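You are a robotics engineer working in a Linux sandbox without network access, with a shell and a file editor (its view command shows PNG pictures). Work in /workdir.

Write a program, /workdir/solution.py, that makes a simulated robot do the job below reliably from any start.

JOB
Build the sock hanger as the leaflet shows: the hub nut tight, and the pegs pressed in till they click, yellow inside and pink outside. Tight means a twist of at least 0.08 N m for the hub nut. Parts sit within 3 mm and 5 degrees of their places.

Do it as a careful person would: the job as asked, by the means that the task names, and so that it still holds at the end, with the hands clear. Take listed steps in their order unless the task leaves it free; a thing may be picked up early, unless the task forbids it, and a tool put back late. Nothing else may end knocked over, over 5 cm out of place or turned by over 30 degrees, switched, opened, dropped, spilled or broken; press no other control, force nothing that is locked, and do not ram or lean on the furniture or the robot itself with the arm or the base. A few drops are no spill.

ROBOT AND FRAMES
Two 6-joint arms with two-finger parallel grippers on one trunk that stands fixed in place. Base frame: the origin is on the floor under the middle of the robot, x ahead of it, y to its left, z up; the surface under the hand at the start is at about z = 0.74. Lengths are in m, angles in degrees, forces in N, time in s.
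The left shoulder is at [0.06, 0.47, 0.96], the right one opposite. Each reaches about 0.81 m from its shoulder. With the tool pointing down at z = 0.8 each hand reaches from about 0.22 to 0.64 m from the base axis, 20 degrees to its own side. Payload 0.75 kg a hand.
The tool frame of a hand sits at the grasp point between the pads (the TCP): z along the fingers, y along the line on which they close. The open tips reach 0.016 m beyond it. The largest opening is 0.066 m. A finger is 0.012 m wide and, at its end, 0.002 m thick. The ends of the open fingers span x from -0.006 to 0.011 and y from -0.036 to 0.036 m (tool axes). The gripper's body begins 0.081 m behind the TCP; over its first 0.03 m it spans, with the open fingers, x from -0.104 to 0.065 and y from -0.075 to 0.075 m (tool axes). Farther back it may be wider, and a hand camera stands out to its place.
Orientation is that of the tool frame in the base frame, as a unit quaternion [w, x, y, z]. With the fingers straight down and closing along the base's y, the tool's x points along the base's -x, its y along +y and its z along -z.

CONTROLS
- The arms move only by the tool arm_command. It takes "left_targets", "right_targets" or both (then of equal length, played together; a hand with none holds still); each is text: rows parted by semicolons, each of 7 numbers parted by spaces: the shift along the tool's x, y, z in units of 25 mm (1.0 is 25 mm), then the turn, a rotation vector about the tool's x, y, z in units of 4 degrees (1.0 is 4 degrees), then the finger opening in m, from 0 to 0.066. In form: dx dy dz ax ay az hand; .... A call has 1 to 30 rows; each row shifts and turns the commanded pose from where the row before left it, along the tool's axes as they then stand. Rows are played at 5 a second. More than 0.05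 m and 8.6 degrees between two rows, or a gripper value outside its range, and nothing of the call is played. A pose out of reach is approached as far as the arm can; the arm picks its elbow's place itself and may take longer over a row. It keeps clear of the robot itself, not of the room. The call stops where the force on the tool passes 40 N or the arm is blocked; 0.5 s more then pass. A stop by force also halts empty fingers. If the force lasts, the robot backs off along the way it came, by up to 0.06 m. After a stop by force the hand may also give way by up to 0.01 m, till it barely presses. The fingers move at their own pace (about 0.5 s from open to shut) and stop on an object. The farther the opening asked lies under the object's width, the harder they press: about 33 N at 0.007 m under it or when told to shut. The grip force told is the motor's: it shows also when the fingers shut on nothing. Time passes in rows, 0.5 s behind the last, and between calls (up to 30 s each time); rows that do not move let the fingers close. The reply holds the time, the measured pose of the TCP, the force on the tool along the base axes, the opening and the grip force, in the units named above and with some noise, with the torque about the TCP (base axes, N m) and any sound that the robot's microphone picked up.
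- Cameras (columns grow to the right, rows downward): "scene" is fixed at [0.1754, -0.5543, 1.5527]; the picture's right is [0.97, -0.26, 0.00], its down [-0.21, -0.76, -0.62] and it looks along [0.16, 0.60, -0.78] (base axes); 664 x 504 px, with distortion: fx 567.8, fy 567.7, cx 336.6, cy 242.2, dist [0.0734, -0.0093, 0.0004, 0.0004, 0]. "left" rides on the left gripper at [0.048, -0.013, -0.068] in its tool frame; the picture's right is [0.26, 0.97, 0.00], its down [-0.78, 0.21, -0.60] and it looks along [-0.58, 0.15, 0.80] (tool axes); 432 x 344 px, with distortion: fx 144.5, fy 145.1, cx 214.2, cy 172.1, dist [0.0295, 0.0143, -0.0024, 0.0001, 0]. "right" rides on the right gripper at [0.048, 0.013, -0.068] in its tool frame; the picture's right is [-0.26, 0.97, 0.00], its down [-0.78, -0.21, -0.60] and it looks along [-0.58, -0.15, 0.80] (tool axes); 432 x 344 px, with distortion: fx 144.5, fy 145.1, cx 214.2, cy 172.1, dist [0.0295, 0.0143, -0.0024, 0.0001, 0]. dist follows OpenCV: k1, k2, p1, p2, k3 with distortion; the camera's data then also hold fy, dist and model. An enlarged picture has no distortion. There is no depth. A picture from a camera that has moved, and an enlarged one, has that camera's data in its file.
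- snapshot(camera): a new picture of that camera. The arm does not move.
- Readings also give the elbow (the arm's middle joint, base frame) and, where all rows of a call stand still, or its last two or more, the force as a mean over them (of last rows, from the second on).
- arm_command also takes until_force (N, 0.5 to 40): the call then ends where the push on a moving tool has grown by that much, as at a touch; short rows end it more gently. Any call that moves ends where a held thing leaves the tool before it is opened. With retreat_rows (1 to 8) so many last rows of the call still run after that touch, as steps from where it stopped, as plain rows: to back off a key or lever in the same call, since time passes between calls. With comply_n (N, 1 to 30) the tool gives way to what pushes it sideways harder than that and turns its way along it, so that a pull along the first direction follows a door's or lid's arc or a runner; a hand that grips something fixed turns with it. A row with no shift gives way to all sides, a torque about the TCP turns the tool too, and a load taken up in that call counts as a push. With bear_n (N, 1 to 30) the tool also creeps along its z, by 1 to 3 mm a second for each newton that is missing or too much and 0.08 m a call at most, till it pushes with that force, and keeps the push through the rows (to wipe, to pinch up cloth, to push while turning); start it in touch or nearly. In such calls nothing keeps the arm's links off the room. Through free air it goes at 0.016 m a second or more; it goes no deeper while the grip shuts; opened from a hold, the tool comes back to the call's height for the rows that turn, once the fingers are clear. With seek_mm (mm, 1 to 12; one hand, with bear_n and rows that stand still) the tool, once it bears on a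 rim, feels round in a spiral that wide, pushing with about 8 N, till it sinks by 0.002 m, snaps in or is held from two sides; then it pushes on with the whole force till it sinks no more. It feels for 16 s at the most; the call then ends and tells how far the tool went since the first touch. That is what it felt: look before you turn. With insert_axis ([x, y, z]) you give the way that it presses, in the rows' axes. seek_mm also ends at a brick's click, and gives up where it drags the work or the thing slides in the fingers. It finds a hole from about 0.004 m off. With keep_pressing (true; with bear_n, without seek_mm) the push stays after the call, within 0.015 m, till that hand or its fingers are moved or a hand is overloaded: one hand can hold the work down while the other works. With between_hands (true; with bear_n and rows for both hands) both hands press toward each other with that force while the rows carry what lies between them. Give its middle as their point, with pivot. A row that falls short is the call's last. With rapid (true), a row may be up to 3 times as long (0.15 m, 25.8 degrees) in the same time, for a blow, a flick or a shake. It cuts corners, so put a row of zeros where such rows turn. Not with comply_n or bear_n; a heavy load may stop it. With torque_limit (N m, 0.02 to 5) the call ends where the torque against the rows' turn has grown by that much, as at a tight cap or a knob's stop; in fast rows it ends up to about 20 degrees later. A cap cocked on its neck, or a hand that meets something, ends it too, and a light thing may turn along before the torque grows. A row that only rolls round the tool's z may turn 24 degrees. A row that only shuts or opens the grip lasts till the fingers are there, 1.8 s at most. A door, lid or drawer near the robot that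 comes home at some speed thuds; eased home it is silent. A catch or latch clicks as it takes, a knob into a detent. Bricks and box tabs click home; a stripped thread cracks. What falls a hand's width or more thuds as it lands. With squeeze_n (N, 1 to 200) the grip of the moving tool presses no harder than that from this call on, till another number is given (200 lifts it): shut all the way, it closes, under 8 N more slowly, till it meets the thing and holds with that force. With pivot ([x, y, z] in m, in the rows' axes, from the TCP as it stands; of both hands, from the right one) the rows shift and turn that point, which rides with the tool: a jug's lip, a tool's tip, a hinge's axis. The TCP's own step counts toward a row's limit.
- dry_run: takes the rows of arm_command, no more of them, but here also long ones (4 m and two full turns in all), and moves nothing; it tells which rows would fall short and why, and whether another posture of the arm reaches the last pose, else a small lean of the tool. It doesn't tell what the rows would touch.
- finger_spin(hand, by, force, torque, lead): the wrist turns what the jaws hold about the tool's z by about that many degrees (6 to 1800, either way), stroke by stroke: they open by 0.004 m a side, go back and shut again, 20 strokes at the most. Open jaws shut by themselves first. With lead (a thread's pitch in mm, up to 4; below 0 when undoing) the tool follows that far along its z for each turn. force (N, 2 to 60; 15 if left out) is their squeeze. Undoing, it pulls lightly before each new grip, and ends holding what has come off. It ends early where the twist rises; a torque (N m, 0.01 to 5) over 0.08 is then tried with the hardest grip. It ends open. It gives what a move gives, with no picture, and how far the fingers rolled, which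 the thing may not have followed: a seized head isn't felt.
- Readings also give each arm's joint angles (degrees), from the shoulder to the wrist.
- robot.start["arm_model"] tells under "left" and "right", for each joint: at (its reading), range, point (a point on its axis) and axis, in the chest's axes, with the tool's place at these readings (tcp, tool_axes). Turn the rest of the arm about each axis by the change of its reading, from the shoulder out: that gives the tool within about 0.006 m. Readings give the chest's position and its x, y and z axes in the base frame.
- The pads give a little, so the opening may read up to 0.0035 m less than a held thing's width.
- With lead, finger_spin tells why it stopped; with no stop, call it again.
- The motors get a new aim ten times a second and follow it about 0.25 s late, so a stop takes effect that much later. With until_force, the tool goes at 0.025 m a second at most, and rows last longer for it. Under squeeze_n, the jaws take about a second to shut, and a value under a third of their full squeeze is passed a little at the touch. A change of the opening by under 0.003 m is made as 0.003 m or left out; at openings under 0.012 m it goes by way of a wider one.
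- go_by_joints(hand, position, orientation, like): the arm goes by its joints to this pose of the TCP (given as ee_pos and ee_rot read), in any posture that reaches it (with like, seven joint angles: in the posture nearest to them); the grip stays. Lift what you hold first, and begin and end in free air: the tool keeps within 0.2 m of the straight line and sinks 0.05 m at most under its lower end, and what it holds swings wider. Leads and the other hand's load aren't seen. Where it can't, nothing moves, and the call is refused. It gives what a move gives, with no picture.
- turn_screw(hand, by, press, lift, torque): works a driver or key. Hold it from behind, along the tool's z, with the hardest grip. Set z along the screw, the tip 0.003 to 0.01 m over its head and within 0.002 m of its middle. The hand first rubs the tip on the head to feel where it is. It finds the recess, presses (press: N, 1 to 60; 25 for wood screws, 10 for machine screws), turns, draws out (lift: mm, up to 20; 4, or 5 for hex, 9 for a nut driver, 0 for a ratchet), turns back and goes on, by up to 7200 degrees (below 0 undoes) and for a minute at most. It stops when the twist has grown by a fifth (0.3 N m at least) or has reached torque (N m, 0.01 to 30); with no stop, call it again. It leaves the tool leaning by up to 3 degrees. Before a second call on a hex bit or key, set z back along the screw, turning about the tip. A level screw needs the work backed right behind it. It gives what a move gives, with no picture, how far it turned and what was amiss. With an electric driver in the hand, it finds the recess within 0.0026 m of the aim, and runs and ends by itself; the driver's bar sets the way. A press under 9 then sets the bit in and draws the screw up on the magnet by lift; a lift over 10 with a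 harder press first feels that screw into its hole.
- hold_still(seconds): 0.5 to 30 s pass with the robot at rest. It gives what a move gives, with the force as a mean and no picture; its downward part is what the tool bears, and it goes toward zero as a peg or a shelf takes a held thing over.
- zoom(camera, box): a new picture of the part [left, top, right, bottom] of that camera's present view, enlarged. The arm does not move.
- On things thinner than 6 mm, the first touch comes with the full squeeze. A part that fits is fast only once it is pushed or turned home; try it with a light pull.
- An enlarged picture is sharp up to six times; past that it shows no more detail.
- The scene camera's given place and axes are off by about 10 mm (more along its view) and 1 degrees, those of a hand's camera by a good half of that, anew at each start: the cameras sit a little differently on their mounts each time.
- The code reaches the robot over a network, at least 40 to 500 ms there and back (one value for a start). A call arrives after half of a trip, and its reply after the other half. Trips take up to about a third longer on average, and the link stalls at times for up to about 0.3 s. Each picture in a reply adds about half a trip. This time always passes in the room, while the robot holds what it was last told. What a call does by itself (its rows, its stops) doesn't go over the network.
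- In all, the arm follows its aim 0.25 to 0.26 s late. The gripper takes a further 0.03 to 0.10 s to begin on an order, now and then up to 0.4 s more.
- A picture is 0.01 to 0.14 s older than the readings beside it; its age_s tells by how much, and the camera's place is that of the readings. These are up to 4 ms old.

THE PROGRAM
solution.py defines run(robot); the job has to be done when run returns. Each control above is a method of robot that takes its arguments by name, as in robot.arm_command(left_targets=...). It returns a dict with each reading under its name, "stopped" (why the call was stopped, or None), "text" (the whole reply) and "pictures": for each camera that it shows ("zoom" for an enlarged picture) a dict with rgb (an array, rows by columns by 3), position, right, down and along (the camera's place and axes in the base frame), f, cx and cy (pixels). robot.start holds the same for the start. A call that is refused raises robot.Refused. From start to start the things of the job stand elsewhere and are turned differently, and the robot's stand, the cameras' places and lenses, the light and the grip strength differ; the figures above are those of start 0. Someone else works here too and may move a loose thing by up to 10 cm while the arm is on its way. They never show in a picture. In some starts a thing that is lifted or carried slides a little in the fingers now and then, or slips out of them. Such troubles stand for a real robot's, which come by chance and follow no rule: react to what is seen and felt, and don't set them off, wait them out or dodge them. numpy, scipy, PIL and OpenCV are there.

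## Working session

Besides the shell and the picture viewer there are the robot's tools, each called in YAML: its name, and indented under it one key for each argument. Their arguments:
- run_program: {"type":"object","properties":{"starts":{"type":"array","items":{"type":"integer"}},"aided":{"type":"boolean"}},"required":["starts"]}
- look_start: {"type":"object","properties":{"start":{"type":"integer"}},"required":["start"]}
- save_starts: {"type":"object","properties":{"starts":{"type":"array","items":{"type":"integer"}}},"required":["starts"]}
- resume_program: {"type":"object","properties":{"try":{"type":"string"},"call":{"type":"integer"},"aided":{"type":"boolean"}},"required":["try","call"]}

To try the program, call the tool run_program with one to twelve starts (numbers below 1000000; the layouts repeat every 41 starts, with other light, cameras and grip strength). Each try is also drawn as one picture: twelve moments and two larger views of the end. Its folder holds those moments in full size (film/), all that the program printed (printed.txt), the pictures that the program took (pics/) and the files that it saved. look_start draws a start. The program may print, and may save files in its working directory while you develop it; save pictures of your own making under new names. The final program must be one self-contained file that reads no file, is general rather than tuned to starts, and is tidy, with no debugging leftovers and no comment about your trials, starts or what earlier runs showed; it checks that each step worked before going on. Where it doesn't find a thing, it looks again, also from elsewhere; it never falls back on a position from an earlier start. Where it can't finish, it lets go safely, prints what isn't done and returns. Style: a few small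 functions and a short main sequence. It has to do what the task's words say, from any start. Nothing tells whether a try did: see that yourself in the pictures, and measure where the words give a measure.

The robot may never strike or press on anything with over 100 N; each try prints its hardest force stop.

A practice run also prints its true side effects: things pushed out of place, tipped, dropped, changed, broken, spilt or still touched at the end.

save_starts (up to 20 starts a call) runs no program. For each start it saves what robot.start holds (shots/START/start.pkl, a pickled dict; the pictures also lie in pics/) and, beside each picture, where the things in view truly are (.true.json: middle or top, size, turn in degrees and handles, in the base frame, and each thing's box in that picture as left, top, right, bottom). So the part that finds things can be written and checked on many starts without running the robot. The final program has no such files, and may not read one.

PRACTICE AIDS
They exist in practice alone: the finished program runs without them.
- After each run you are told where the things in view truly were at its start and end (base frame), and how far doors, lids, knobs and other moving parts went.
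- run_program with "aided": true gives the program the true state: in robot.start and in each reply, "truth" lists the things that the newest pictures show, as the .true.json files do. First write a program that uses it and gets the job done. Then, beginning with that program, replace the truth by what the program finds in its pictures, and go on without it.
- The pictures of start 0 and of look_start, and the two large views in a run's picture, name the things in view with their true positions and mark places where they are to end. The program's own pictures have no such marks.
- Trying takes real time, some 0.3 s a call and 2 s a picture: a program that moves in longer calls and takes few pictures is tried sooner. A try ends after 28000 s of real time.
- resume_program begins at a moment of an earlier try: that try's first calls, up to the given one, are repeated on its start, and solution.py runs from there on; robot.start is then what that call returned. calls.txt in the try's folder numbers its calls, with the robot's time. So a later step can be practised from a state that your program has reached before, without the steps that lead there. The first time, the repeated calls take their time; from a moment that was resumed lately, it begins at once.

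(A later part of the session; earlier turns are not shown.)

run_program:
  starts: [0,13,26,30,34,10,27,33,38,24,19,6]
  aided: true

```text
start 0: the program ran to its end; ended at 856 s after 786 calls; force stops 0; side effects: none; picture: runs/035_start0/film.png
truly, at the start (base frame, m): hanger hub middle [0.399, -0.007, 0.755], turned -135.0 degrees; hanger arm middle [0.194, 0.218, 0.748], turned -106.0 degrees; hanger arm middle [0.273, 0.178, 0.748], turned -109.0 degrees; hanger arm middle [0.382, 0.314, 0.748], turned 51.0 degrees; hanger arm middle [0.5, 0.187, 0.748], turned 89.0 degrees; hanger arm middle [0.502, 0.341, 0.748], turned 91.0 degrees; hanger arm middle [0.386, 0.158, 0.748], turned -2.0 degrees; yellow hanger peg middle [0.373, -0.193, 0.783], turned 34.0 degrees; pink hanger peg middle [0.425, -0.269, 0.783], turned 34.0 degrees; yellow hanger peg middle [0.29, -0.249, 0.783], turned 34.0 degrees; pink hanger peg middle [0.342, -0.325, 0.783], turned 34.0 degrees; yellow hanger peg middle [0.316, -0.287, 0.783], turned 34.0 degrees; pink hanger peg middle [0.306, -0.183, 0.783], turned 34.0 degrees; yellow hanger peg middle [0.357, -0.259, 0.783], turned 34.0 degrees; pink hanger peg middle [0.383, -0.297, 0.783], turned 34.0 degrees; yellow hanger peg middle [0.264, -0.211, 0.783], turned 34.0 degrees
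truly, at the end (base frame, m): hanger hub middle [0.396, 0.051, 0.755], turned -138.0 degrees; hanger arm middle [0.194, 0.218, 0.748], turned -106.0 degrees; hanger arm middle [0.284, 0.11, 0.748], turned 163.0 degrees; hanger arm middle [0.382, 0.314, 0.748], turned 51.0 degrees; hanger arm middle [0.425, 0.143, 0.748], turned 44.0 degrees; hanger arm middle [0.502, 0.341, 0.748], turned 91.0 degrees; hanger arm middle [0.302, 0.03, 0.748], turned -137.0 degrees; yellow hanger peg middle [0.373, -0.193, 0.783], turned 34.0 degrees; pink hanger peg middle [0.425, -0.269, 0.783], turned 34.0 degrees; yellow hanger peg middle [0.29, -0.249, 0.783], turned 34.0 degrees; pink hanger peg middle [0.342, -0.325, 0.783], turned 34.0 degrees; yellow hanger peg middle [0.316, -0.287, 0.783], turned 34.0 degrees; pink hanger peg middle [0.306, -0.183, 0.783], turned 34.0 degrees; yellow hanger peg middle [0.357, -0.259, 0.783], turned 34.0 degrees; pink hanger peg middle [0.383, -0.297, 0.783], turned 34.0 degrees; yellow hanger peg middle [0.264, -0.211, 0.783], turned 34.0 degrees
a part slipped out of the fingers; trying again
the arm is out of reach; trying again
the arm is out of reach; trying again
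the arm is out of reach; trying again
the arm is out of reach; trying again
the arm is out of reach; trying again
the arm is out of reach; trying again
the arm is out of reach; trying again
Not finished: the arm is out of reach.
cpu 57 frames 113 pictures 134

start 13: the program ran to its end; ended at 10574 s after 5483 calls; force stops 0; side effects: none; picture: runs/035_start13/film.png
truly, at the start (base frame, m): hanger hub middle [0.603, 0.143, 0.755], turned 177.0 degrees; hanger arm middle [0.476, 0.135, 0.748], turned -13.0 degrees; hanger arm middle [0.371, 0.377, 0.748], turned -82.0 degrees; hanger arm middle [0.579, 0.362, 0.748], turned -139.0 degrees; hanger arm middle [0.33, 0.146, 0.748], turned -85.0 degrees; hanger arm middle [0.479, 0.445, 0.748], turned 76.0 degrees; hanger arm middle [0.416, 0.244, 0.748], turned -7.0 degrees; yellow hanger peg middle [0.526, -0.168, 0.783], turned 31.0 degrees; pink hanger peg middle [0.572, -0.247, 0.783], turned 31.0 degrees; yellow hanger peg middle [0.439, -0.219, 0.783], turned 31.0 degrees; pink hanger peg middle [0.486, -0.298, 0.783], turned 31.0 degrees; yellow hanger peg middle [0.463, -0.258, 0.783], turned 31.0 degrees; pink hanger peg middle [0.459, -0.154, 0.783], turned 31.0 degrees; yellow hanger peg middle [0.506, -0.233, 0.783], turned 31.0 degrees; pink hanger peg middle [0.529, -0.272, 0.783], turned 31.0 degrees; yellow hanger peg middle [0.416, -0.179, 0.783], turned 31.0 degrees
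truly, at the end (base frame, m): hanger hub middle [0.391, 0.091, 0.755], turned 24.0 degrees; hanger arm middle [0.336, 0.013, 0.748], turned -155.0 degrees; hanger arm middle [0.343, 0.097, 0.748], turned 144.0 degrees; hanger arm middle [0.479, 0.001, 0.748], turned -34.0 degrees; hanger arm middle [0.418, 0.131, 0.748], turned 86.0 degrees; hanger arm middle [0.405, -0.035, 0.748], turned -94.0 degrees; hanger arm middle [0.486, 0.084, 0.748], turned 26.0 degrees; yellow hanger peg middle [0.418, 0.131, 0.783], turned 86.0 degrees; pink hanger peg middle [0.286, -0.01, 0.783], turned -156.0 degrees; yellow hanger peg middle [0.479, 0.001, 0.783], turned -35.0 degrees; pink hanger peg middle [0.299, 0.129, 0.783], turned 145.0 degrees; yellow hanger peg middle [0.486, 0.084, 0.783], turned 27.0 degrees; pink hanger peg middle [0.525, -0.029, 0.783], turned -34.0 degrees; yellow hanger peg middle [0.343, 0.096, 0.783], turned 144.0 degrees; pink hanger peg middle [0.422, 0.186, 0.783], turned 86.0 degrees; yellow hanger peg middle [0.336, 0.013, 0.783], turned -156.0 degrees
the arms do not stay in line; trying again
the arms do not stay in line; trying again
the arms do not stay in line; trying again
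the arms do not stay in line; trying again
the arms do not stay in line; trying again
the arms do not stay in line; trying again
the arms do not stay in line; trying again
Not finished: the arms do not stay in line.
cpu 2006 frames 1405 pictures 1103

start 26: the program ran to its end; ended at 3387 s after 2286 calls; force stops 0; side effects: none; picture: runs/035_start26/film.png
truly, at the start (base frame, m): hanger hub middle [0.577, 0.15, 0.755], turned 18.0 degrees; hanger arm middle [0.32, 0.532, 0.748], turned -102.0 degrees; hanger arm middle [0.586, 0.498, 0.748], turned 170.0 degrees; hanger arm middle [0.354, 0.209, 0.748], turned -63.0 degrees; hanger arm middle [0.465, 0.252, 0.748], turned -98.0 degrees; hanger arm middle [0.346, 0.358, 0.748], turned 158.0 degrees; hanger arm middle [0.544, 0.395, 0.748], turned -143.0 degrees; yellow hanger peg middle [0.435, 0.023, 0.783], turned -4.0 degrees; pink hanger peg middle [0.429, -0.069, 0.783], turned -4.0 degrees; yellow hanger peg middle [0.335, 0.029, 0.783], turned -4.0 degrees; pink hanger peg middle [0.329, -0.062, 0.783], turned -4.0 degrees; yellow hanger peg middle [0.332, -0.016, 0.783], turned -4.0 degrees; pink hanger peg middle [0.388, 0.072, 0.783], turned -4.0 degrees; yellow hanger peg middle [0.382, -0.02, 0.783], turned -4.0 degrees; pink hanger peg middle [0.379, -0.066, 0.783], turned -4.0 degrees; yellow hanger peg middle [0.338, 0.075, 0.783], turned -4.0 degrees
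truly, at the end (base frame, m): hanger hub middle [0.391, 0.304, 0.755], turned 60.0 degrees; hanger arm middle [0.351, 0.292, 0.748], turned 167.0 degrees; hanger arm middle [0.385, 0.349, 0.748], turned 127.0 degrees; hanger arm middle [0.381, 0.216, 0.748], turned -134.0 degrees; hanger arm middle [0.514, 0.293, 0.748], turned 14.0 degrees; hanger arm middle [0.463, 0.203, 0.748], turned -74.0 degrees; hanger arm middle [0.462, 0.357, 0.748], turned 74.0 degrees; yellow hanger peg middle [0.514, 0.293, 0.783], turned -165.0 degrees; pink hanger peg middle [0.431, -0.074, 0.783], turned -3.0 degrees; yellow hanger peg middle [0.351, 0.292, 0.783], turned 167.0 degrees; pink hanger peg middle [0.343, 0.176, 0.783], turned 46.0 degrees; yellow hanger peg middle [0.381, 0.216, 0.783], turned 45.0 degrees; pink hanger peg middle [0.352, 0.392, 0.783], turned 128.0 degrees; yellow hanger peg middle [0.463, 0.203, 0.783], turned 106.0 degrees; pink hanger peg middle [0.381, -0.071, 0.783], turned -1.0 degrees; yellow hanger peg middle [0.385, 0.349, 0.783], turned 127.0 degrees
no pink peg and hole are within reach; trying again
no pink peg and hole are within reach; trying again
no pink peg and hole are within reach; trying again
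no pink peg and hole are within reach; trying again
no pink peg and hole are within reach; trying again
no pink peg and hole are within reach; trying again
no pink peg and hole are within reach; trying again
Not finished: no pink peg and hole are within reach.
cpu 588 frames 496 pictures 389

start 30: the program ran to its end; ended at 578 s after 652 calls; force stops 0; side effects: none; picture: runs/035_start30/film.png
truly, at the start (base frame, m): hanger hub middle [0.359, 0.007, 0.755], turned -10.0 degrees; hanger arm middle [0.343, 0.46, 0.748], turned 82.0 degrees; hanger arm middle [0.21, 0.375, 0.748], turned -79.0 degrees; hanger arm middle [0.278, 0.399, 0.748], turned -84.0 degrees; hanger arm middle [0.473, 0.491, 0.748], turned -13.0 degrees; hanger arm middle [0.475, 0.322, 0.748], turned -109.0 degrees; hanger arm middle [0.3, 0.177, 0.748], turned 28.0 degrees; yellow hanger peg middle [0.331, -0.207, 0.783], turned 6.0 degrees; pink hanger peg middle [0.34, -0.298, 0.783], turned 6.0 degrees; yellow hanger peg middle [0.231, -0.217, 0.783], turned 6.0 degrees; pink hanger peg middle [0.241, -0.308, 0.783], turned 6.0 degrees; yellow hanger peg middle [0.236, -0.263, 0.783], turned 6.0 degrees; pink hanger peg middle [0.276, -0.166, 0.783], turned 6.0 degrees; yellow hanger peg middle [0.286, -0.257, 0.783], turned 6.0 degrees; pink hanger peg middle [0.29, -0.303, 0.783], turned 6.0 degrees; yellow hanger peg middle [0.227, -0.171, 0.783], turned 6.0 degrees
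truly, at the end (base frame, m): hanger hub middle [0.399, 0.105, 0.755], turned -72.0 degrees; hanger arm middle [0.343, 0.46, 0.748], turned 82.0 degrees; hanger arm middle [0.21, 0.375, 0.748], turned -79.0 degrees; hanger arm middle [0.278, 0.399, 0.748], turned -84.0 degrees; hanger arm middle [0.473, 0.491, 0.748], turned -13.0 degrees; hanger arm middle [0.475, 0.322, 0.748], turned -109.0 degrees; hanger arm middle [0.38, 0.011, 0.748], turned -72.0 degrees; yellow hanger peg middle [0.331, -0.207, 0.783], turned 6.0 degrees; pink hanger peg middle [0.34, -0.298, 0.783], turned 6.0 degrees; yellow hanger peg middle [0.231, -0.217, 0.783], turned 6.0 degrees; pink hanger peg middle [0.241, -0.308, 0.783], turned 6.0 degrees; yellow hanger peg middle [0.236, -0.263, 0.783], turned 6.0 degrees; pink hanger peg middle [0.276, -0.166, 0.783], turned 6.0 degrees; yellow hanger peg middle [0.286, -0.257, 0.783], turned 6.0 degrees; pink hanger peg middle [0.29, -0.303, 0.783], turned 6.0 degrees; yellow hanger peg middle [0.227, -0.171, 0.783], turned 6.0 degrees
the arm is out of reach; trying again
the arm is out of reach; trying again
the arm is out of reach; trying again
the arm is out of reach; trying again
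the arm is out of reach; trying again
the arm is out of reach; trying again
the arm is out of reach; trying again
Not finished: the arm is out of reach.
cpu 30 frames 68 pictures 101

start 34: the program ran to its end; ended at 1817 s after 1134 calls; force stops 0; side effects: none; picture: runs/035_start34/film.png
truly, at the start (base frame, m): hanger hub middle [0.435, 0.167, 0.755], turned -27.0 degrees; hanger arm middle [0.269, 0.125, 0.748], turned -33.0 degrees; hanger arm middle [0.543, 0.299, 0.748], turned -89.0 degrees; hanger arm middle [0.289, 0.472, 0.748], turned 102.0 degrees; hanger arm middle [0.359, 0.432, 0.748], turned 92.0 degrees; hanger arm middle [0.451, 0.337, 0.748], turned -144.0 degrees; hanger arm middle [0.223, 0.235, 0.748], turned -152.0 degrees; yellow hanger peg middle [0.351, -0.219, 0.783], turned -15.0 degrees; pink hanger peg middle [0.326, -0.308, 0.783], turned -15.0 degrees; yellow hanger peg middle [0.254, -0.192, 0.783], turned -15.0 degrees; pink hanger peg middle [0.23, -0.281, 0.783], turned -15.0 degrees; yellow hanger peg middle [0.242, -0.237, 0.783], turned -15.0 degrees; pink hanger peg middle [0.315, -0.161, 0.783], turned -15.0 degrees; yellow hanger peg middle [0.29, -0.25, 0.783], turned -15.0 degrees; pink hanger peg middle [0.278, -0.294, 0.783], turned -15.0 degrees; yellow hanger peg middle [0.266, -0.148, 0.783], turned -15.0 degrees
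truly, at the end (base frame, m): hanger hub middle [0.583, -0.23, 0.755], turned -113.0 degrees; hanger arm middle [0.621, -0.194, 0.748], turned 15.0 degrees; hanger arm middle [0.481, -0.154, 0.748], turned 140.0 degrees; hanger arm middle [0.565, -0.132, 0.748], turned 75.0 degrees; hanger arm middle [0.457, -0.224, 0.748], turned -170.0 degrees; hanger arm middle [0.594, -0.274, 0.748], turned -47.0 degrees; hanger arm middle [0.509, -0.288, 0.748], turned -111.0 degrees; yellow hanger peg middle [0.352, -0.216, 0.783], turned -16.0 degrees; pink hanger peg middle [0.327, -0.304, 0.783], turned -16.0 degrees; yellow hanger peg middle [0.256, -0.188, 0.783], turned -16.0 degrees; pink hanger peg middle [0.276, -0.26, 0.764], turned -98.0 degrees; yellow hanger peg middle [0.244, -0.232, 0.783], turned -15.0 degrees; pink hanger peg middle [0.317, -0.157, 0.783], turned -16.0 degrees; yellow hanger peg middle [0.292, -0.245, 0.783], turned -4.0 degrees; pink hanger peg middle [0.279, -0.29, 0.783], turned -16.0 degrees; yellow hanger peg middle [0.269, -0.144, 0.783], turned -16.0 degrees
the arm is not where it was; trying again
a peg did not click; trying again
a peg did not click; trying again
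a peg did not click; trying again
a peg did not click; trying again
a peg did not click; trying again
a peg did not click; trying again
a peg did not click; trying again
Not finished: a peg did not click.
cpu 150 frames 310 pictures 249

start 10: the program ran to its end; ended at 1495 s after 1049 calls; force stops 0; side effects: none; picture: runs/035_start10/film.png
truly, at the start (base frame, m): hanger hub middle [0.41, 0.077, 0.755], turned 52.0 degrees; hanger arm middle [0.331, 0.405, 0.748], turned -80.0 degrees; hanger arm middle [0.399, 0.376, 0.748], turned -85.0 degrees; hanger arm middle [0.47, 0.434, 0.748], turned -80.0 degrees; hanger arm middle [0.616, 0.15, 0.748], turned 2.0 degrees; hanger arm middle [0.531, 0.277, 0.748], turned 108.0 degrees; hanger arm middle [0.584, 0.438, 0.748], turned 18.0 degrees; yellow hanger peg middle [0.586, -0.231, 0.783], turned -32.0 degrees; pink hanger peg middle [0.537, -0.309, 0.783], turned -32.0 degrees; yellow hanger peg middle [0.502, -0.178, 0.783], turned -32.0 degrees; pink hanger peg middle [0.453, -0.256, 0.783], turned -32.0 degrees; yellow hanger peg middle [0.477, -0.217, 0.783], turned -32.0 degrees; pink hanger peg middle [0.568, -0.165, 0.783], turned -32.0 degrees; yellow hanger peg middle [0.519, -0.243, 0.783], turned -32.0 degrees; pink hanger peg middle [0.495, -0.282, 0.783], turned -32.0 degrees; yellow hanger peg middle [0.526, -0.139, 0.783], turned -32.0 degrees
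truly, at the end (base frame, m): hanger hub middle [0.398, 0.194, 0.755], turned 53.0 degrees; hanger arm middle [0.385, 0.099, 0.748], turned -128.0 degrees; hanger arm middle [0.487, 0.23, 0.748], turned 51.0 degrees; hanger arm middle [0.353, 0.175, 0.748], turned 173.0 degrees; hanger arm middle [0.518, 0.154, 0.748], turned -8.0 degrees; hanger arm middle [0.467, 0.087, 0.748], turned -69.0 degrees; hanger arm middle [0.403, 0.241, 0.748], turned 113.0 degrees; yellow hanger peg middle [0.586, -0.231, 0.783], turned -32.0 degrees; pink hanger peg middle [0.537, -0.309, 0.783], turned -32.0 degrees; yellow hanger peg middle [0.502, -0.178, 0.783], turned -32.0 degrees; pink hanger peg middle [0.453, -0.256, 0.783], turned -32.0 degrees; yellow hanger peg middle [0.477, -0.217, 0.783], turned -32.0 degrees; pink hanger peg middle [0.568, -0.165, 0.783], turned -32.0 degrees; yellow hanger peg middle [0.519, -0.243, 0.783], turned -32.0 degrees; pink hanger peg middle [0.495, -0.282, 0.783], turned -32.0 degrees; yellow hanger peg middle [0.526, -0.139, 0.783], turned -32.0 degrees
the arm is not where it was; trying again
the nut is out of reach; trying again
the nut is out of reach; trying again
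the nut is out of reach; trying again
the fingers missed the nut; trying again
the nut is not to be seen; trying again
the nut is not to be seen; trying again
the nut is not to be seen; trying again
Not finished: the nut is not to be seen.
cpu 79 frames 286 pictures 290

start 27: the program ran to its end; ended at 4924 s after 2754 calls; force stops 1, the hardest at 40 N; side effects: none; picture: runs/035_start27/film.png
truly, at the start (base frame, m): hanger hub middle [0.452, 0.118, 0.755], turned -101.0 degrees; hanger arm middle [0.295, 0.524, 0.748], turned 84.0 degrees; hanger arm middle [0.423, 0.27, 0.748], turned -102.0 degrees; hanger arm middle [0.609, 0.46, 0.748], turned -107.0 degrees; hanger arm middle [0.351, 0.395, 0.748], turned -85.0 degrees; hanger arm middle [0.259, 0.209, 0.748], turned -36.0 degrees; yellow hanger peg middle [0.542, -0.089, 0.783], turned -9.0 degrees; pink hanger peg middle [0.528, -0.18, 0.783], turned -9.0 degrees; yellow hanger peg middle [0.444, -0.073, 0.783], turned -9.0 degrees; pink hanger peg middle [0.429, -0.164, 0.783], turned -9.0 degrees; yellow hanger peg middle [0.436, -0.118, 0.783], turned -9.0 degrees; pink hanger peg middle [0.5, -0.036, 0.783], turned -9.0 degrees; yellow hanger peg middle [0.486, -0.126, 0.783], turned -9.0 degrees; pink hanger peg middle [0.478, -0.172, 0.783], turned -9.0 degrees; yellow hanger peg middle [0.451, -0.028, 0.783], turned -9.0 degrees; pink hanger peg middle [0.535, -0.134, 0.783], turned -9.0 degrees
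truly, at the end (base frame, m): hanger hub middle [0.313, 0.169, 0.755], turned 50.0 degrees; hanger arm middle [0.289, 0.084, 0.748], turned -142.0 degrees; hanger arm middle [0.433, 0.137, 0.748], turned 4.0 degrees; hanger arm middle [0.393, 0.209, 0.748], turned 64.0 degrees; hanger arm middle [0.271, 0.163, 0.748], turned 160.0 degrees; hanger arm middle [0.311, 0.211, 0.748], turned 123.0 degrees; hanger arm middle [0.367, 0.058, 0.748], turned -82.0 degrees; yellow hanger peg middle [0.311, 0.211, 0.783], turned -62.0 degrees; pink hanger peg middle [0.281, 0.258, 0.783], turned -58.0 degrees; yellow hanger peg middle [0.271, 0.163, 0.783], turned 161.0 degrees; pink hanger peg middle [0.22, 0.182, 0.783], turned 159.0 degrees; yellow hanger peg middle [0.393, 0.209, 0.783], turned 63.0 degrees; yellow hanger peg middle [0.433, 0.137, 0.783], turned 4.0 degrees; pink hanger peg middle [0.417, 0.258, 0.783], turned 63.0 degrees; yellow hanger peg middle [0.289, 0.084, 0.784], turned 38.0 degrees; pink hanger peg middle [0.487, 0.141, 0.783], turned -176.0 degrees
a part slipped out of the fingers; trying again
a part slipped out of the fingers; trying again
a part slipped out of the fingers; trying again
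no pink peg and hole are within reach; trying again
no pink peg and hole are within reach; trying again
no pink peg and hole are within reach; trying again
no pink peg and hole are within reach; trying again
a part slipped out of the fingers; trying again
a part slipped out of the fingers; trying again
no pink peg and hole are within reach; trying again
Not finished: no pink peg and hole are within reach.
cpu 731 frames 635 pictures 501

start 33: the program ran to its end; ended at 3257 s after 1657 calls; force stops 1, the hardest at 41 N; side effects: hanger arm2 is still touched; hanger hub is still touched; picture: runs/035_start33/film.png
truly, at the start (base frame, m): hanger hub middle [0.338, 0.209, 0.755], turned -84.0 degrees; hanger arm middle [0.261, 0.348, 0.748], turned 6.0 degrees; hanger arm middle [0.255, 0.439, 0.748], turned -46.0 degrees; hanger arm middle [0.449, 0.332, 0.748], turned -177.0 degrees; hanger arm middle [0.352, 0.512, 0.748], turned -106.0 degrees; hanger arm middle [0.417, 0.506, 0.748], turned -85.0 degrees; hanger arm middle [0.584, 0.494, 0.748], turned -177.0 degrees; yellow hanger peg middle [0.377, -0.106, 0.783], turned -27.0 degrees; pink hanger peg middle [0.335, -0.188, 0.783], turned -27.0 degrees; yellow hanger peg middle [0.288, -0.061, 0.783], turned -27.0 degrees; pink hanger peg middle [0.246, -0.143, 0.783], turned -27.0 degrees; yellow hanger peg middle [0.267, -0.102, 0.783], turned -27.0 degrees; pink hanger peg middle [0.354, -0.042, 0.783], turned -27.0 degrees; yellow hanger peg middle [0.312, -0.124, 0.783], turned -27.0 degrees; pink hanger peg middle [0.291, -0.165, 0.783], turned -27.0 degrees; yellow hanger peg middle [0.309, -0.02, 0.783], turned -27.0 degrees
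truly, at the end (base frame, m): hanger hub middle [0.229, 0.102, 0.82], turned 83.0 degrees; hanger arm middle [0.269, 0.016, 0.785], turned -85.0 degrees; hanger arm middle [0.217, 0.156, 0.82], turned 127.0 degrees; hanger arm middle [0.205, 0.056, 0.826], turned -144.0 degrees; hanger arm middle [0.288, 0.177, 0.784], turned 72.0 degrees; hanger arm middle [0.32, 0.039, 0.766], turned -53.0 degrees; hanger arm middle [0.333, 0.142, 0.766], turned 39.0 degrees; yellow hanger peg middle [0.377, -0.106, 0.783], turned -28.0 degrees; pink hanger peg middle [0.335, -0.187, 0.783], turned -28.0 degrees; yellow hanger peg middle [0.289, -0.059, 0.783], turned -28.0 degrees; pink hanger peg middle [0.246, -0.141, 0.783], turned -28.0 degrees; yellow hanger peg middle [0.335, 0.039, 0.798], turned -57.0 degrees; pink hanger peg middle [0.354, -0.042, 0.783], turned -28.0 degrees; yellow hanger peg middle [0.312, -0.123, 0.783], turned -28.0 degrees; pink hanger peg middle [0.29, -0.164, 0.783], turned -28.0 degrees; yellow hanger peg middle [0.31, -0.018, 0.783], turned -28.0 degrees
the arm is not where it was; trying again
a part slipped out of the fingers; trying again
the fingers missed the hub; trying again
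the hub is not to be seen; trying again
the hub is not to be seen; trying again
the hub is not to be seen; trying again
the hub is not to be seen; trying again
the hub is not to be seen; trying again
the hub is not to be seen; trying again
Not finished: the hub is not to be seen.
cpu 681 frames 616 pictures 430

start 38: the program ran to its end; ended at 10792 s after 5745 calls; force stops 0; side effects: none; picture: runs/035_start38/film.png
truly, at the start (base frame, m): hanger hub middle [0.539, -0.12, 0.755], turned 21.0 degrees; hanger arm middle [0.45, 0.074, 0.748], turned 12.0 degrees; hanger arm middle [0.4, 0.149, 0.748], turned -174.0 degrees; hanger arm middle [0.437, 0.348, 0.748], turned -130.0 degrees; hanger arm middle [0.536, 0.426, 0.748], turned -113.0 degrees; hanger arm middle [0.533, 0.255, 0.748], turned -166.0 degrees; hanger arm middle [0.69, 0.331, 0.748], turned -79.0 degrees; yellow hanger peg middle [0.382, -0.283, 0.783], turned -6.0 degrees; pink hanger peg middle [0.372, -0.375, 0.783], turned -6.0 degrees; yellow hanger peg middle [0.283, -0.273, 0.783], turned -6.0 degrees; pink hanger peg middle [0.273, -0.364, 0.783], turned -6.0 degrees; yellow hanger peg middle [0.278, -0.318, 0.783], turned -6.0 degrees; pink hanger peg middle [0.338, -0.232, 0.783], turned -6.0 degrees; yellow hanger peg middle [0.328, -0.324, 0.783], turned -6.0 degrees; pink hanger peg middle [0.323, -0.369, 0.783], turned -6.0 degrees; yellow hanger peg middle [0.288, -0.227, 0.783], turned -6.0 degrees
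truly, at the end (base frame, m): hanger hub middle [0.37, -0.063, 0.755], turned -163.0 degrees; hanger arm middle [0.374, 0.064, 0.748], turned 79.0 degrees; hanger arm middle [0.435, 0.007, 0.748], turned 18.0 degrees; hanger arm middle [0.277, -0.043, 0.748], turned -162.0 degrees; hanger arm middle [0.338, -0.099, 0.748], turned -102.0 degrees; hanger arm middle [0.294, 0.038, 0.748], turned 138.0 degrees; hanger arm middle [0.416, -0.075, 0.748], turned -45.0 degrees; yellow hanger peg middle [0.338, -0.099, 0.783], turned -103.0 degrees; pink hanger peg middle [0.224, -0.06, 0.783], turned -161.0 degrees; yellow hanger peg middle [0.277, -0.043, 0.783], turned -163.0 degrees; pink hanger peg middle [0.253, 0.075, 0.783], turned 138.0 degrees; yellow hanger peg middle [0.435, 0.007, 0.783], turned 18.0 degrees; pink hanger peg middle [0.455, -0.114, 0.783], turned -44.0 degrees; yellow hanger peg middle [0.294, 0.039, 0.784], turned 138.0 degrees; pink hanger peg middle [0.384, 0.118, 0.783], turned 78.0 degrees; yellow hanger peg middle [0.416, -0.075, 0.783], turned -45.0 degrees
a part slipped out of the fingers; trying again
a part slipped out of the fingers; trying again
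the hub is not to be seen; trying again
the arms do not stay in line; trying again
the arms do not stay in line; trying again
the arms do not stay in line; trying again
the arms do not stay in line; trying again
the arms do not stay in line; trying again
the arms do not stay in line; trying again
cpu 2237 frames 1512 pictures 1153

start 24: the program ran to its end; ended at 2812 s after 1690 calls; force stops 0; side effects: none; picture: runs/035_start24/film.png
truly, at the start (base frame, m): hanger hub middle [0.262, -0.071, 0.755], turned -158.0 degrees; hanger arm middle [0.235, 0.102, 0.748], turned 136.0 degrees; hanger arm middle [0.549, 0.295, 0.748], turned -49.0 degrees; hanger arm middle [0.321, 0.288, 0.748], turned -110.0 degrees; hanger arm middle [0.208, 0.294, 0.748], turned 55.0 degrees; hanger arm middle [0.401, 0.267, 0.748], turned -74.0 degrees; yellow hanger peg middle [0.39, -0.368, 0.783], turned -26.0 degrees; pink hanger peg middle [0.35, -0.451, 0.783], turned -26.0 degrees; yellow hanger peg middle [0.3, -0.325, 0.783], turned -26.0 degrees; pink hanger peg middle [0.26, -0.408, 0.783], turned -26.0 degrees; yellow hanger peg middle [0.28, -0.366, 0.783], turned -26.0 degrees; pink hanger peg middle [0.365, -0.305, 0.783], turned -26.0 degrees; yellow hanger peg middle [0.325, -0.388, 0.783], turned -26.0 degrees; pink hanger peg middle [0.305, -0.429, 0.783], turned -26.0 degrees; yellow hanger peg middle [0.32, -0.283, 0.783], turned -26.0 degrees; pink hanger peg middle [0.37, -0.409, 0.783], turned -26.0 degrees
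truly, at the end (base frame, m): hanger hub middle [0.344, -0.493, 0.803], turned -20.0 degrees; hanger arm middle [0.247, -0.514, 0.778], turned 172.0 degrees; hanger arm middle [0.399, -0.494, 0.797], turned 23.0 degrees; hanger arm middle [0.259, -0.574, 0.761], turned -152.0 degrees; hanger arm middle [0.335, -0.61, 0.752], turned -87.0 degrees; hanger arm middle [0.302, -0.459, 0.808], turned 114.0 degrees; hanger arm middle [0.4, -0.571, 0.766], turned -33.0 degrees; yellow hanger peg middle [0.392, -0.366, 0.783], turned -24.0 degrees; pink hanger peg middle [0.367, -0.458, 0.785], turned -8.0 degrees; yellow hanger peg middle [0.295, -0.349, 0.764], turned -100.0 degrees; pink hanger peg middle [0.272, -0.404, 0.784], turned -10.0 degrees; yellow hanger peg middle [0.398, -0.585, 0.798], turned -32.0 degrees; pink hanger peg middle [0.367, -0.304, 0.783], turned -69.0 degrees; yellow hanger peg middle [0.332, -0.622, 0.785], turned -88.0 degrees; pink hanger peg middle [0.307, -0.428, 0.783], turned -26.0 degrees; yellow hanger peg middle [0.29, -0.307, 0.764], turned -24.0 degrees
a part slipped out of the fingers; trying again
a peg did not click; trying again
the hub is not to be seen; trying again
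the hub is not to be seen; trying again
the hub is not to be seen; trying again
the hub is not to be seen; trying again
the hub is not to be seen; trying again
the hub is not to be seen; trying again
Not finished: the hub is not to be seen.
cpu 713 frames 616 pictures 426

start 19: the program ran to its end; ended at 6491 s after 3697 calls; force stops 0; side effects: none; picture: runs/035_start19/film.png
truly, at the start (base frame, m): hanger hub middle [0.525, -0.047, 0.755], turned 36.0 degrees; hanger arm middle [0.348, 0.027, 0.748], turned 174.0 degrees; hanger arm middle [0.51, 0.246, 0.748], turned 21.0 degrees; hanger arm middle [0.431, 0.366, 0.748], turned 163.0 degrees; hanger arm middle [0.602, 0.36, 0.748], turned -95.0 degrees; hanger arm middle [0.344, 0.155, 0.748], turned 17.0 degrees; hanger arm middle [0.488, 0.134, 0.748], turned -1.0 degrees; yellow hanger peg middle [0.411, -0.293, 0.783], turned -21.0 degrees; pink hanger peg middle [0.377, -0.379, 0.783], turned -21.0 degrees; yellow hanger peg middle [0.317, -0.257, 0.783], turned -21.0 degrees; pink hanger peg middle [0.284, -0.343, 0.783], turned -21.0 degrees; yellow hanger peg middle [0.301, -0.3, 0.783], turned -21.0 degrees; pink hanger peg middle [0.38, -0.232, 0.783], turned -21.0 degrees; yellow hanger peg middle [0.347, -0.318, 0.783], turned -21.0 degrees; pink hanger peg middle [0.331, -0.361, 0.783], turned -21.0 degrees; yellow hanger peg middle [0.334, -0.214, 0.783], turned -21.0 degrees
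truly, at the end (base frame, m): hanger hub middle [0.402, 0.002, 0.755], turned -111.0 degrees; hanger arm middle [0.439, 0.033, 0.748], turned 11.0 degrees; hanger arm middle [0.275, 0.006, 0.748], turned -171.0 degrees; hanger arm middle [0.329, -0.059, 0.748], turned -110.0 degrees; hanger arm middle [0.411, -0.045, 0.748], turned -50.0 degrees; hanger arm middle [0.388, 0.097, 0.748], turned 67.0 degrees; hanger arm middle [0.304, 0.083, 0.748], turned 130.0 degrees; yellow hanger peg middle [0.41, -0.045, 0.783], turned -50.0 degrees; pink hanger peg middle [0.409, 0.147, 0.783], turned 66.0 degrees; yellow hanger peg middle [0.388, 0.096, 0.783], turned 66.0 degrees; pink hanger peg middle [0.268, 0.125, 0.783], turned 131.0 degrees; yellow hanger peg middle [0.439, 0.033, 0.783], turned 9.0 degrees; pink hanger peg middle [0.311, -0.111, 0.783], turned -108.0 degrees; yellow hanger peg middle [0.304, 0.083, 0.783], turned 130.0 degrees; pink hanger peg middle [0.493, 0.043, 0.783], turned 9.0 degrees; yellow hanger peg middle [0.328, -0.059, 0.783], turned -110.0 degrees
no pink peg is left in the board; trying again
the arms do not stay in line; trying again
the arms do not stay in line; trying again
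the arms do not stay in line; trying again
cpu 1331 frames 957 pictures 738

start 6: the program ran to its end; ended at 1992 s after 1065 calls; force stops 0; side effects: none; picture: runs/035_start6/film.png
truly, at the start (base frame, m): hanger hub middle [0.509, -0.018, 0.755], turned 104.0 degrees; hanger arm middle [0.306, 0.075, 0.748], turned -107.0 degrees; hanger arm middle [0.684, 0.316, 0.748], turned -73.0 degrees; hanger arm middle [0.584, 0.15, 0.748], turned -40.0 degrees; hanger arm middle [0.337, 0.302, 0.748], turned -81.0 degrees; hanger arm middle [0.515, 0.286, 0.748], turned -69.0 degrees; hanger arm middle [0.429, 0.314, 0.748], turned -97.0 degrees; yellow hanger peg middle [0.583, -0.343, 0.783], turned -10.0 degrees; pink hanger peg middle [0.568, -0.434, 0.783], turned -10.0 degrees; yellow hanger peg middle [0.485, -0.326, 0.783], turned -10.0 degrees; pink hanger peg middle [0.469, -0.417, 0.783], turned -10.0 degrees; yellow hanger peg middle [0.477, -0.371, 0.783], turned -10.0 degrees; pink hanger peg middle [0.542, -0.289, 0.783], turned -10.0 degrees; yellow hanger peg middle [0.526, -0.38, 0.783], turned -10.0 degrees; pink hanger peg middle [0.518, -0.425, 0.783], turned -10.0 degrees; yellow hanger peg middle [0.493, -0.281, 0.783], turned -10.0 degrees
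truly, at the end (base frame, m): hanger hub middle [0.314, -0.123, 0.755], turned 78.0 degrees; hanger arm middle [0.284, -0.164, 0.748], turned -155.0 degrees; hanger arm middle [0.355, -0.215, 0.748], turned -89.0 degrees; hanger arm middle [0.369, -0.049, 0.748], turned 87.0 degrees; hanger arm middle [0.434, -0.094, 0.748], turned 32.0 degrees; hanger arm middle [0.43, -0.176, 0.748], turned -27.0 degrees; hanger arm middle [0.296, -0.081, 0.748], turned 144.0 degrees; yellow hanger peg middle [0.355, -0.215, 0.783], turned -90.0 degrees; pink hanger peg middle [0.571, -0.435, 0.783], turned -10.0 degrees; yellow hanger peg middle [0.369, -0.049, 0.783], turned 86.0 degrees; pink hanger peg middle [0.473, -0.417, 0.783], turned -10.0 degrees; yellow hanger peg middle [0.434, -0.094, 0.783], turned 32.0 degrees; pink hanger peg middle [0.546, -0.29, 0.783], turned -10.0 degrees; yellow hanger peg middle [0.431, -0.177, 0.783], turned -26.0 degrees; pink hanger peg middle [0.522, -0.426, 0.783], turned -10.0 degrees; yellow hanger peg middle [0.497, -0.282, 0.783], turned -10.0 degrees
no yellow peg is left in the board; trying again
no yellow peg is left in the board; trying again
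no yellow peg is left in the board; trying again
no yellow peg is left in the board; trying again
no yellow peg is left in the board; trying again
no yellow peg is left in the board; trying again
no yellow peg is left in the board; trying again
Not finished: no yellow peg is left in the board.
cpu 181 frames 290 pictures 237
```

```bash
cd /workdir; for s in 0 30; do echo "=== $s"; cut -c1-200 runs/035_start$s/log.txt | head -60; done
```

```text
=== 0
 inspect hub f5 t54 [375.  35.] True q0.81 left [366.5  27.9 740.3] -47 
   tilt right f8 [-1.2 -4.2] [0. 0.]
 inspect peg board f14 t93 [ 350. -140.] True q0.88 right [ 345.1 -234.8  739.9] 37 
 inspect nut f16 t135 [235. -45.] True q0.78 right [237.6 -55.9 734.8] 0 
tilts [array([-2. , -1.1,  0. ]), array([ 4.2,  2. , -0. ])]
== seat_arm call 75 t135
  hover f19 t168 left hub q0.83 lean 0 stretch 547 off [ 0.4 -1.  -0.7]
   >> 175.6 ['stopped in row 4 (left hand): the held thing left the tool; the commanded pose is now the measured one']
a part slipped out of the fingers; trying again
== seat_arm call 99 t176
 inspect hub f22 t182 [367.4  27.9] True q0.80 left [366.   36.2 741. ] -46 
  hover f24 t214 left hub q0.83 lean 0 stretch 540 off [-1.   1.4  2.7]
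  take f24 t224 left hub [366.6  36.9 740.9] q0.83 gap 10.2 lean 0 [-0.5  1.6 -1.7]
  put f24 t238 [365.  90. 741.] -50
 inspect hub f27 t245 [365.  90.] True q0.80 left [366.1  88.1 741.1] -50 
 inspect arm f29 t265 [383.4 157.6] True q0.92 left [386.3 157.6 740.4] -4 
  hover f31 t279 left arm q0.84 lean 0 stretch 453 off [0.9 1.3 0.2]
  take f31 t288 left arm [331.7 162.5 740.4] q0.84 gap 10.9 lean 0 [0.6 1.3 0.3]
  compare f34 t297 [-3.5  2.8 72.5] q0.86 0.83 F0 [0.6 2.  0.9]
  compare f36 t303 [-0.3  0.2 22.2] q0.84 0.82 F2 [0.6 1.3 0.6]
  compare f38 t308 [-0.1 -0.5  4.6] q0.88 0.86 F2 [0.5 1.4 0.8]
  compare f40 t311 [-0.  -0.2  0.9] q0.88 0.89 F4 [0.6 1.3 0.6]
 inspect hub f43 t330 [367.1  85.8] True q0.83 left [363.5  86.  741.1] -49 [-0.6]
  leave f43 t330 q0.83 part 0.90 [-0.  -0.  -0.   0.  -0.  -0.6]
== seat_arm call 199 t330
 inspect arm f45 t351 [260.  151.1] True q0.70 left [272.9 179.1 740.7] -112 
  hover f47 t365 left arm q0.84 lean 0 stretch 375 off [ 0.9  1.2 -0.5]
  take f47 t374 left arm [294.5 229.8 741.9] q0.84 gap 10.9 lean 0 [0.8 1.2 0.9]
  compare f51 t382 [-6.2  2.5 63.3] q0.74 0.88 F1 [ 0.5 -1.7 -0.4]
  compare f53 t387 [ 0.  -3.2 25.2] q0.81 0.88 F2 [ 0.8 -0.1 -0.7]
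  compare f55 t392 [ 0.  -0.5  6.2] q0.84 0.91 F1 [ 0.7 -0.3 -0.7]
  compare f57 t396 [-0.5  0.  -1. ] q0.87 0.85 F7 [ 0.7 -0.8 -1. ]
 inspect hub f60 t416 [363.8  84.7] True q0.86 left [364.1  87.6 739.6] -49 [-0.2  0.4]
  leave f60 t416 q0.86 part 0.80 [-0.  -0.  -0.   0.   0.   0.4]
== seat_arm call 255 t416
 inspect arm f62 t436 [500.4 159.9] True q0.95 left [500.8 187.2 740.6] 87 
  hover f64 t452 left arm q0.90 lean 0 stretch 540 off [ 0.1 -0.7 -1.4]
  take f64 t462 left arm [497.6 132.4 740.3] q0.90 gap 10.9 lean 0 [ 0.4 -0.4  1.8]
  compare f67 t469 [ 1.3 -7.8 69.8] q0.81 0.90 F1 [-0.2  3.6  1.3]
  compare f69 t474 [ 1.9 -2.1 20.6] q0.86 0.94 F2 [-0.2  1.8  0.2]
  compare f71 t480 [-0.1  0.   6.2] q0.90 0.90 F2 [-0.2  2.2  0.5]
  compare f73 t484 [-0.4  0.3 -1.5] q0.87 0.90 F5 [-0.2  1.8  0.2]
 inspect hub f76 t502 [362.8  89.9] True q0.87 left [364.6  87.1 740.7] -50 [0.5 1.3 1.1]
  leave f76 t502 q0.87 part 0.93 [-0.  -0.  -0.   0.   0.   1.1]
== seat_arm call 310 t502
 inspect arm f78 t522 [199.3 247. ] True q0.79 left [192.4 223.7 742.7] -109 
the arm is out of reach; trying again
== seat_arm call 365 t522
 inspect hub f81 t546 [364.6  87.1] True q0.88 left [364.1  87.2 740.5] -50 [0.5 1.3 1.1]
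 inspect arm f83 t567 [199.9 247.2] True q0.79 left [192.6 223.9 743.4] -109 
the arm is out of reach; trying again
== seat_arm call 425 t567
 inspect hub f86 t591 [364.1  87.2] True q0.87 left [364.1  87.  740.7] -50 [0.5 1.3 1.2]
 inspect arm f88 t612 [199.  246.6] True q0.83 left [192.1 224.2 743.4] -109 
the arm is out of reach; trying again
== seat_arm call 485 t612
 inspect hub f91 t636 [364.1  87. ] True q0.88 left [364.1  86.9 740.6] -50 [0.5 1.2 1.1]
 inspect arm f93 t657 [199.8 247.3] True q0.81 left [192.3 224.3 743.1] -109 
the arm is out of reach; trying again
== seat_arm call 545 t657
=== 30
 inspect hub f5 t51 [350.  -5.] True q0.81 left [348.8 -44.  743.3] 81 
   tilt right f6 [3.8 0.6] [0. 0.]
 inspect peg board f7 t87 [ 285. -185.] True q0.90 right [ 280.2 -229.7  741.7] 4 
 inspect nut f9 t126 [ 515. -140.] True q0.78 right [ 516.3 -138.2  742.4] 1 
tilts [array([1.7, 1.6, 0. ]), array([-3.1,  2.3, -0. ])]
== seat_arm call 83 t126
  hover f12 t157 left hub q0.84 lean 8 stretch 560 off [0.3 0.9 1.3]
  take f12 t164 left hub [348.1 -45.  745.1] q0.84 gap 10.1 lean 8 [-0.2 -0.7  0. ]
  put f12 t182 [350.   90.  743.3] 20
 inspect hub f15 t189 [350.  90.] True q0.81 left [351.9  86.3 743.3] 19 
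 inspect arm f17 t208 [307.1 177. ] True q0.92 left [299.4 173.4 741.6] 28 
  hover f19 t223 left arm q0.86 lean 0 stretch 387 off [ 0.5  0.  -0.8]
  take f19 t231 left arm [249.5 145.6 743.1] q0.86 gap 10.9 lean 0 [1.  0.8 1.2]
  compare f22 t239 [ 4.4  4.8 66.8] q0.81 0.80 F2 [ 0.9  0.5 -0.7]
  compare f24 t245 [-2.1 -0.3 20.6] q0.81 0.81 F2 [ 0.8  0.2 -0.4]
  compare f26 t250 [-0.7 -0.1  5.9] q0.89 0.87 F1 [ 0.6  0.  -0.5]
  compare f28 t253 [-0.7 -0.1  0. ] q0.88 0.89 F5 [ 0.7  0.1 -0.5]
 inspect hub f31 t267 [350.5  84.3] True q0.85 left [351.8  85.1 744. ] 19 [0.5]
  leave f31 t267 q0.85 part 0.88 [-0.  -0.  -0.   0.   0.   0.5]
== seat_arm call 176 t267
 inspect arm f33 t286 [201. 395.] True q0.89 left [211.1 372.7 738.5] -78 
the arm is out of reach; trying again
== seat_arm call 231 t286
 inspect hub f36 t307 [351.8  85.1] True q0.84 left [352.3  85.7 743.4] 19 [0.5]
 inspect arm f38 t326 [201.4 396.1] True q0.89 left [211.3 373.5 737.9] -77 
the arm is out of reach; trying again
== seat_arm call 291 t326
 inspect hub f41 t346 [352.3  85.7] True q0.82 left [351.9  85.5 743.8] 19 [0.5]
 inspect arm f43 t365 [199.8 397. ] True q0.86 left [211.  373.2 738. ] -77 
the arm is out of reach; trying again
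== seat_arm call 351 t365
 inspect hub f46 t385 [351.9  85.5] True q0.83 left [352.   85.6 743.3] 19 [0.5]
 inspect arm f48 t404 [201.4 396.9] True q0.88 left [211.2 373.  738.3] -77 
the arm is out of reach; trying again
== seat_arm call 411 t404
 inspect hub f51 t425 [352.   85.6] True q0.84 left [351.9  85.7 743.5] 19 [0.6]
 inspect arm f53 t444 [201.2 396.7] True q0.93 left [211.  373.5 738.1] -77 
the arm is out of reach; trying again
== seat_arm call 471 t444
 inspect hub f56 t464 [351.9  85.7] True q0.82 left [352.1  85.4 743.7] 19 [0.4]
 inspect arm f58 t483 [201.8 396.6] True q0.87 left [211.2 373.1 738.3] -77 
the arm is out of reach; trying again
== seat_arm call 531 t483
 inspect hub f61 t504 [352.1  85.4] True q0.84 left [351.8  85.4 743.5] 19 [0.5]
 inspect arm f63 t523 [201.8 396.6] True q0.86 left [211.5 373.1 737.8] -77 
the arm is out of reach; trying again
== seat_arm call 591 t523
 inspect hub f66 t543 [351.8  85.4] True q0.85 left [352.   85.3 743.5] 19 [0.5]
 inspect arm f68 t562 [202.4 396.8] True q0.89 left [211.2 373.3 738.1] -77 
Not finished: the arm is out of reach.
cpu 30 frames 68 pictures 101
```

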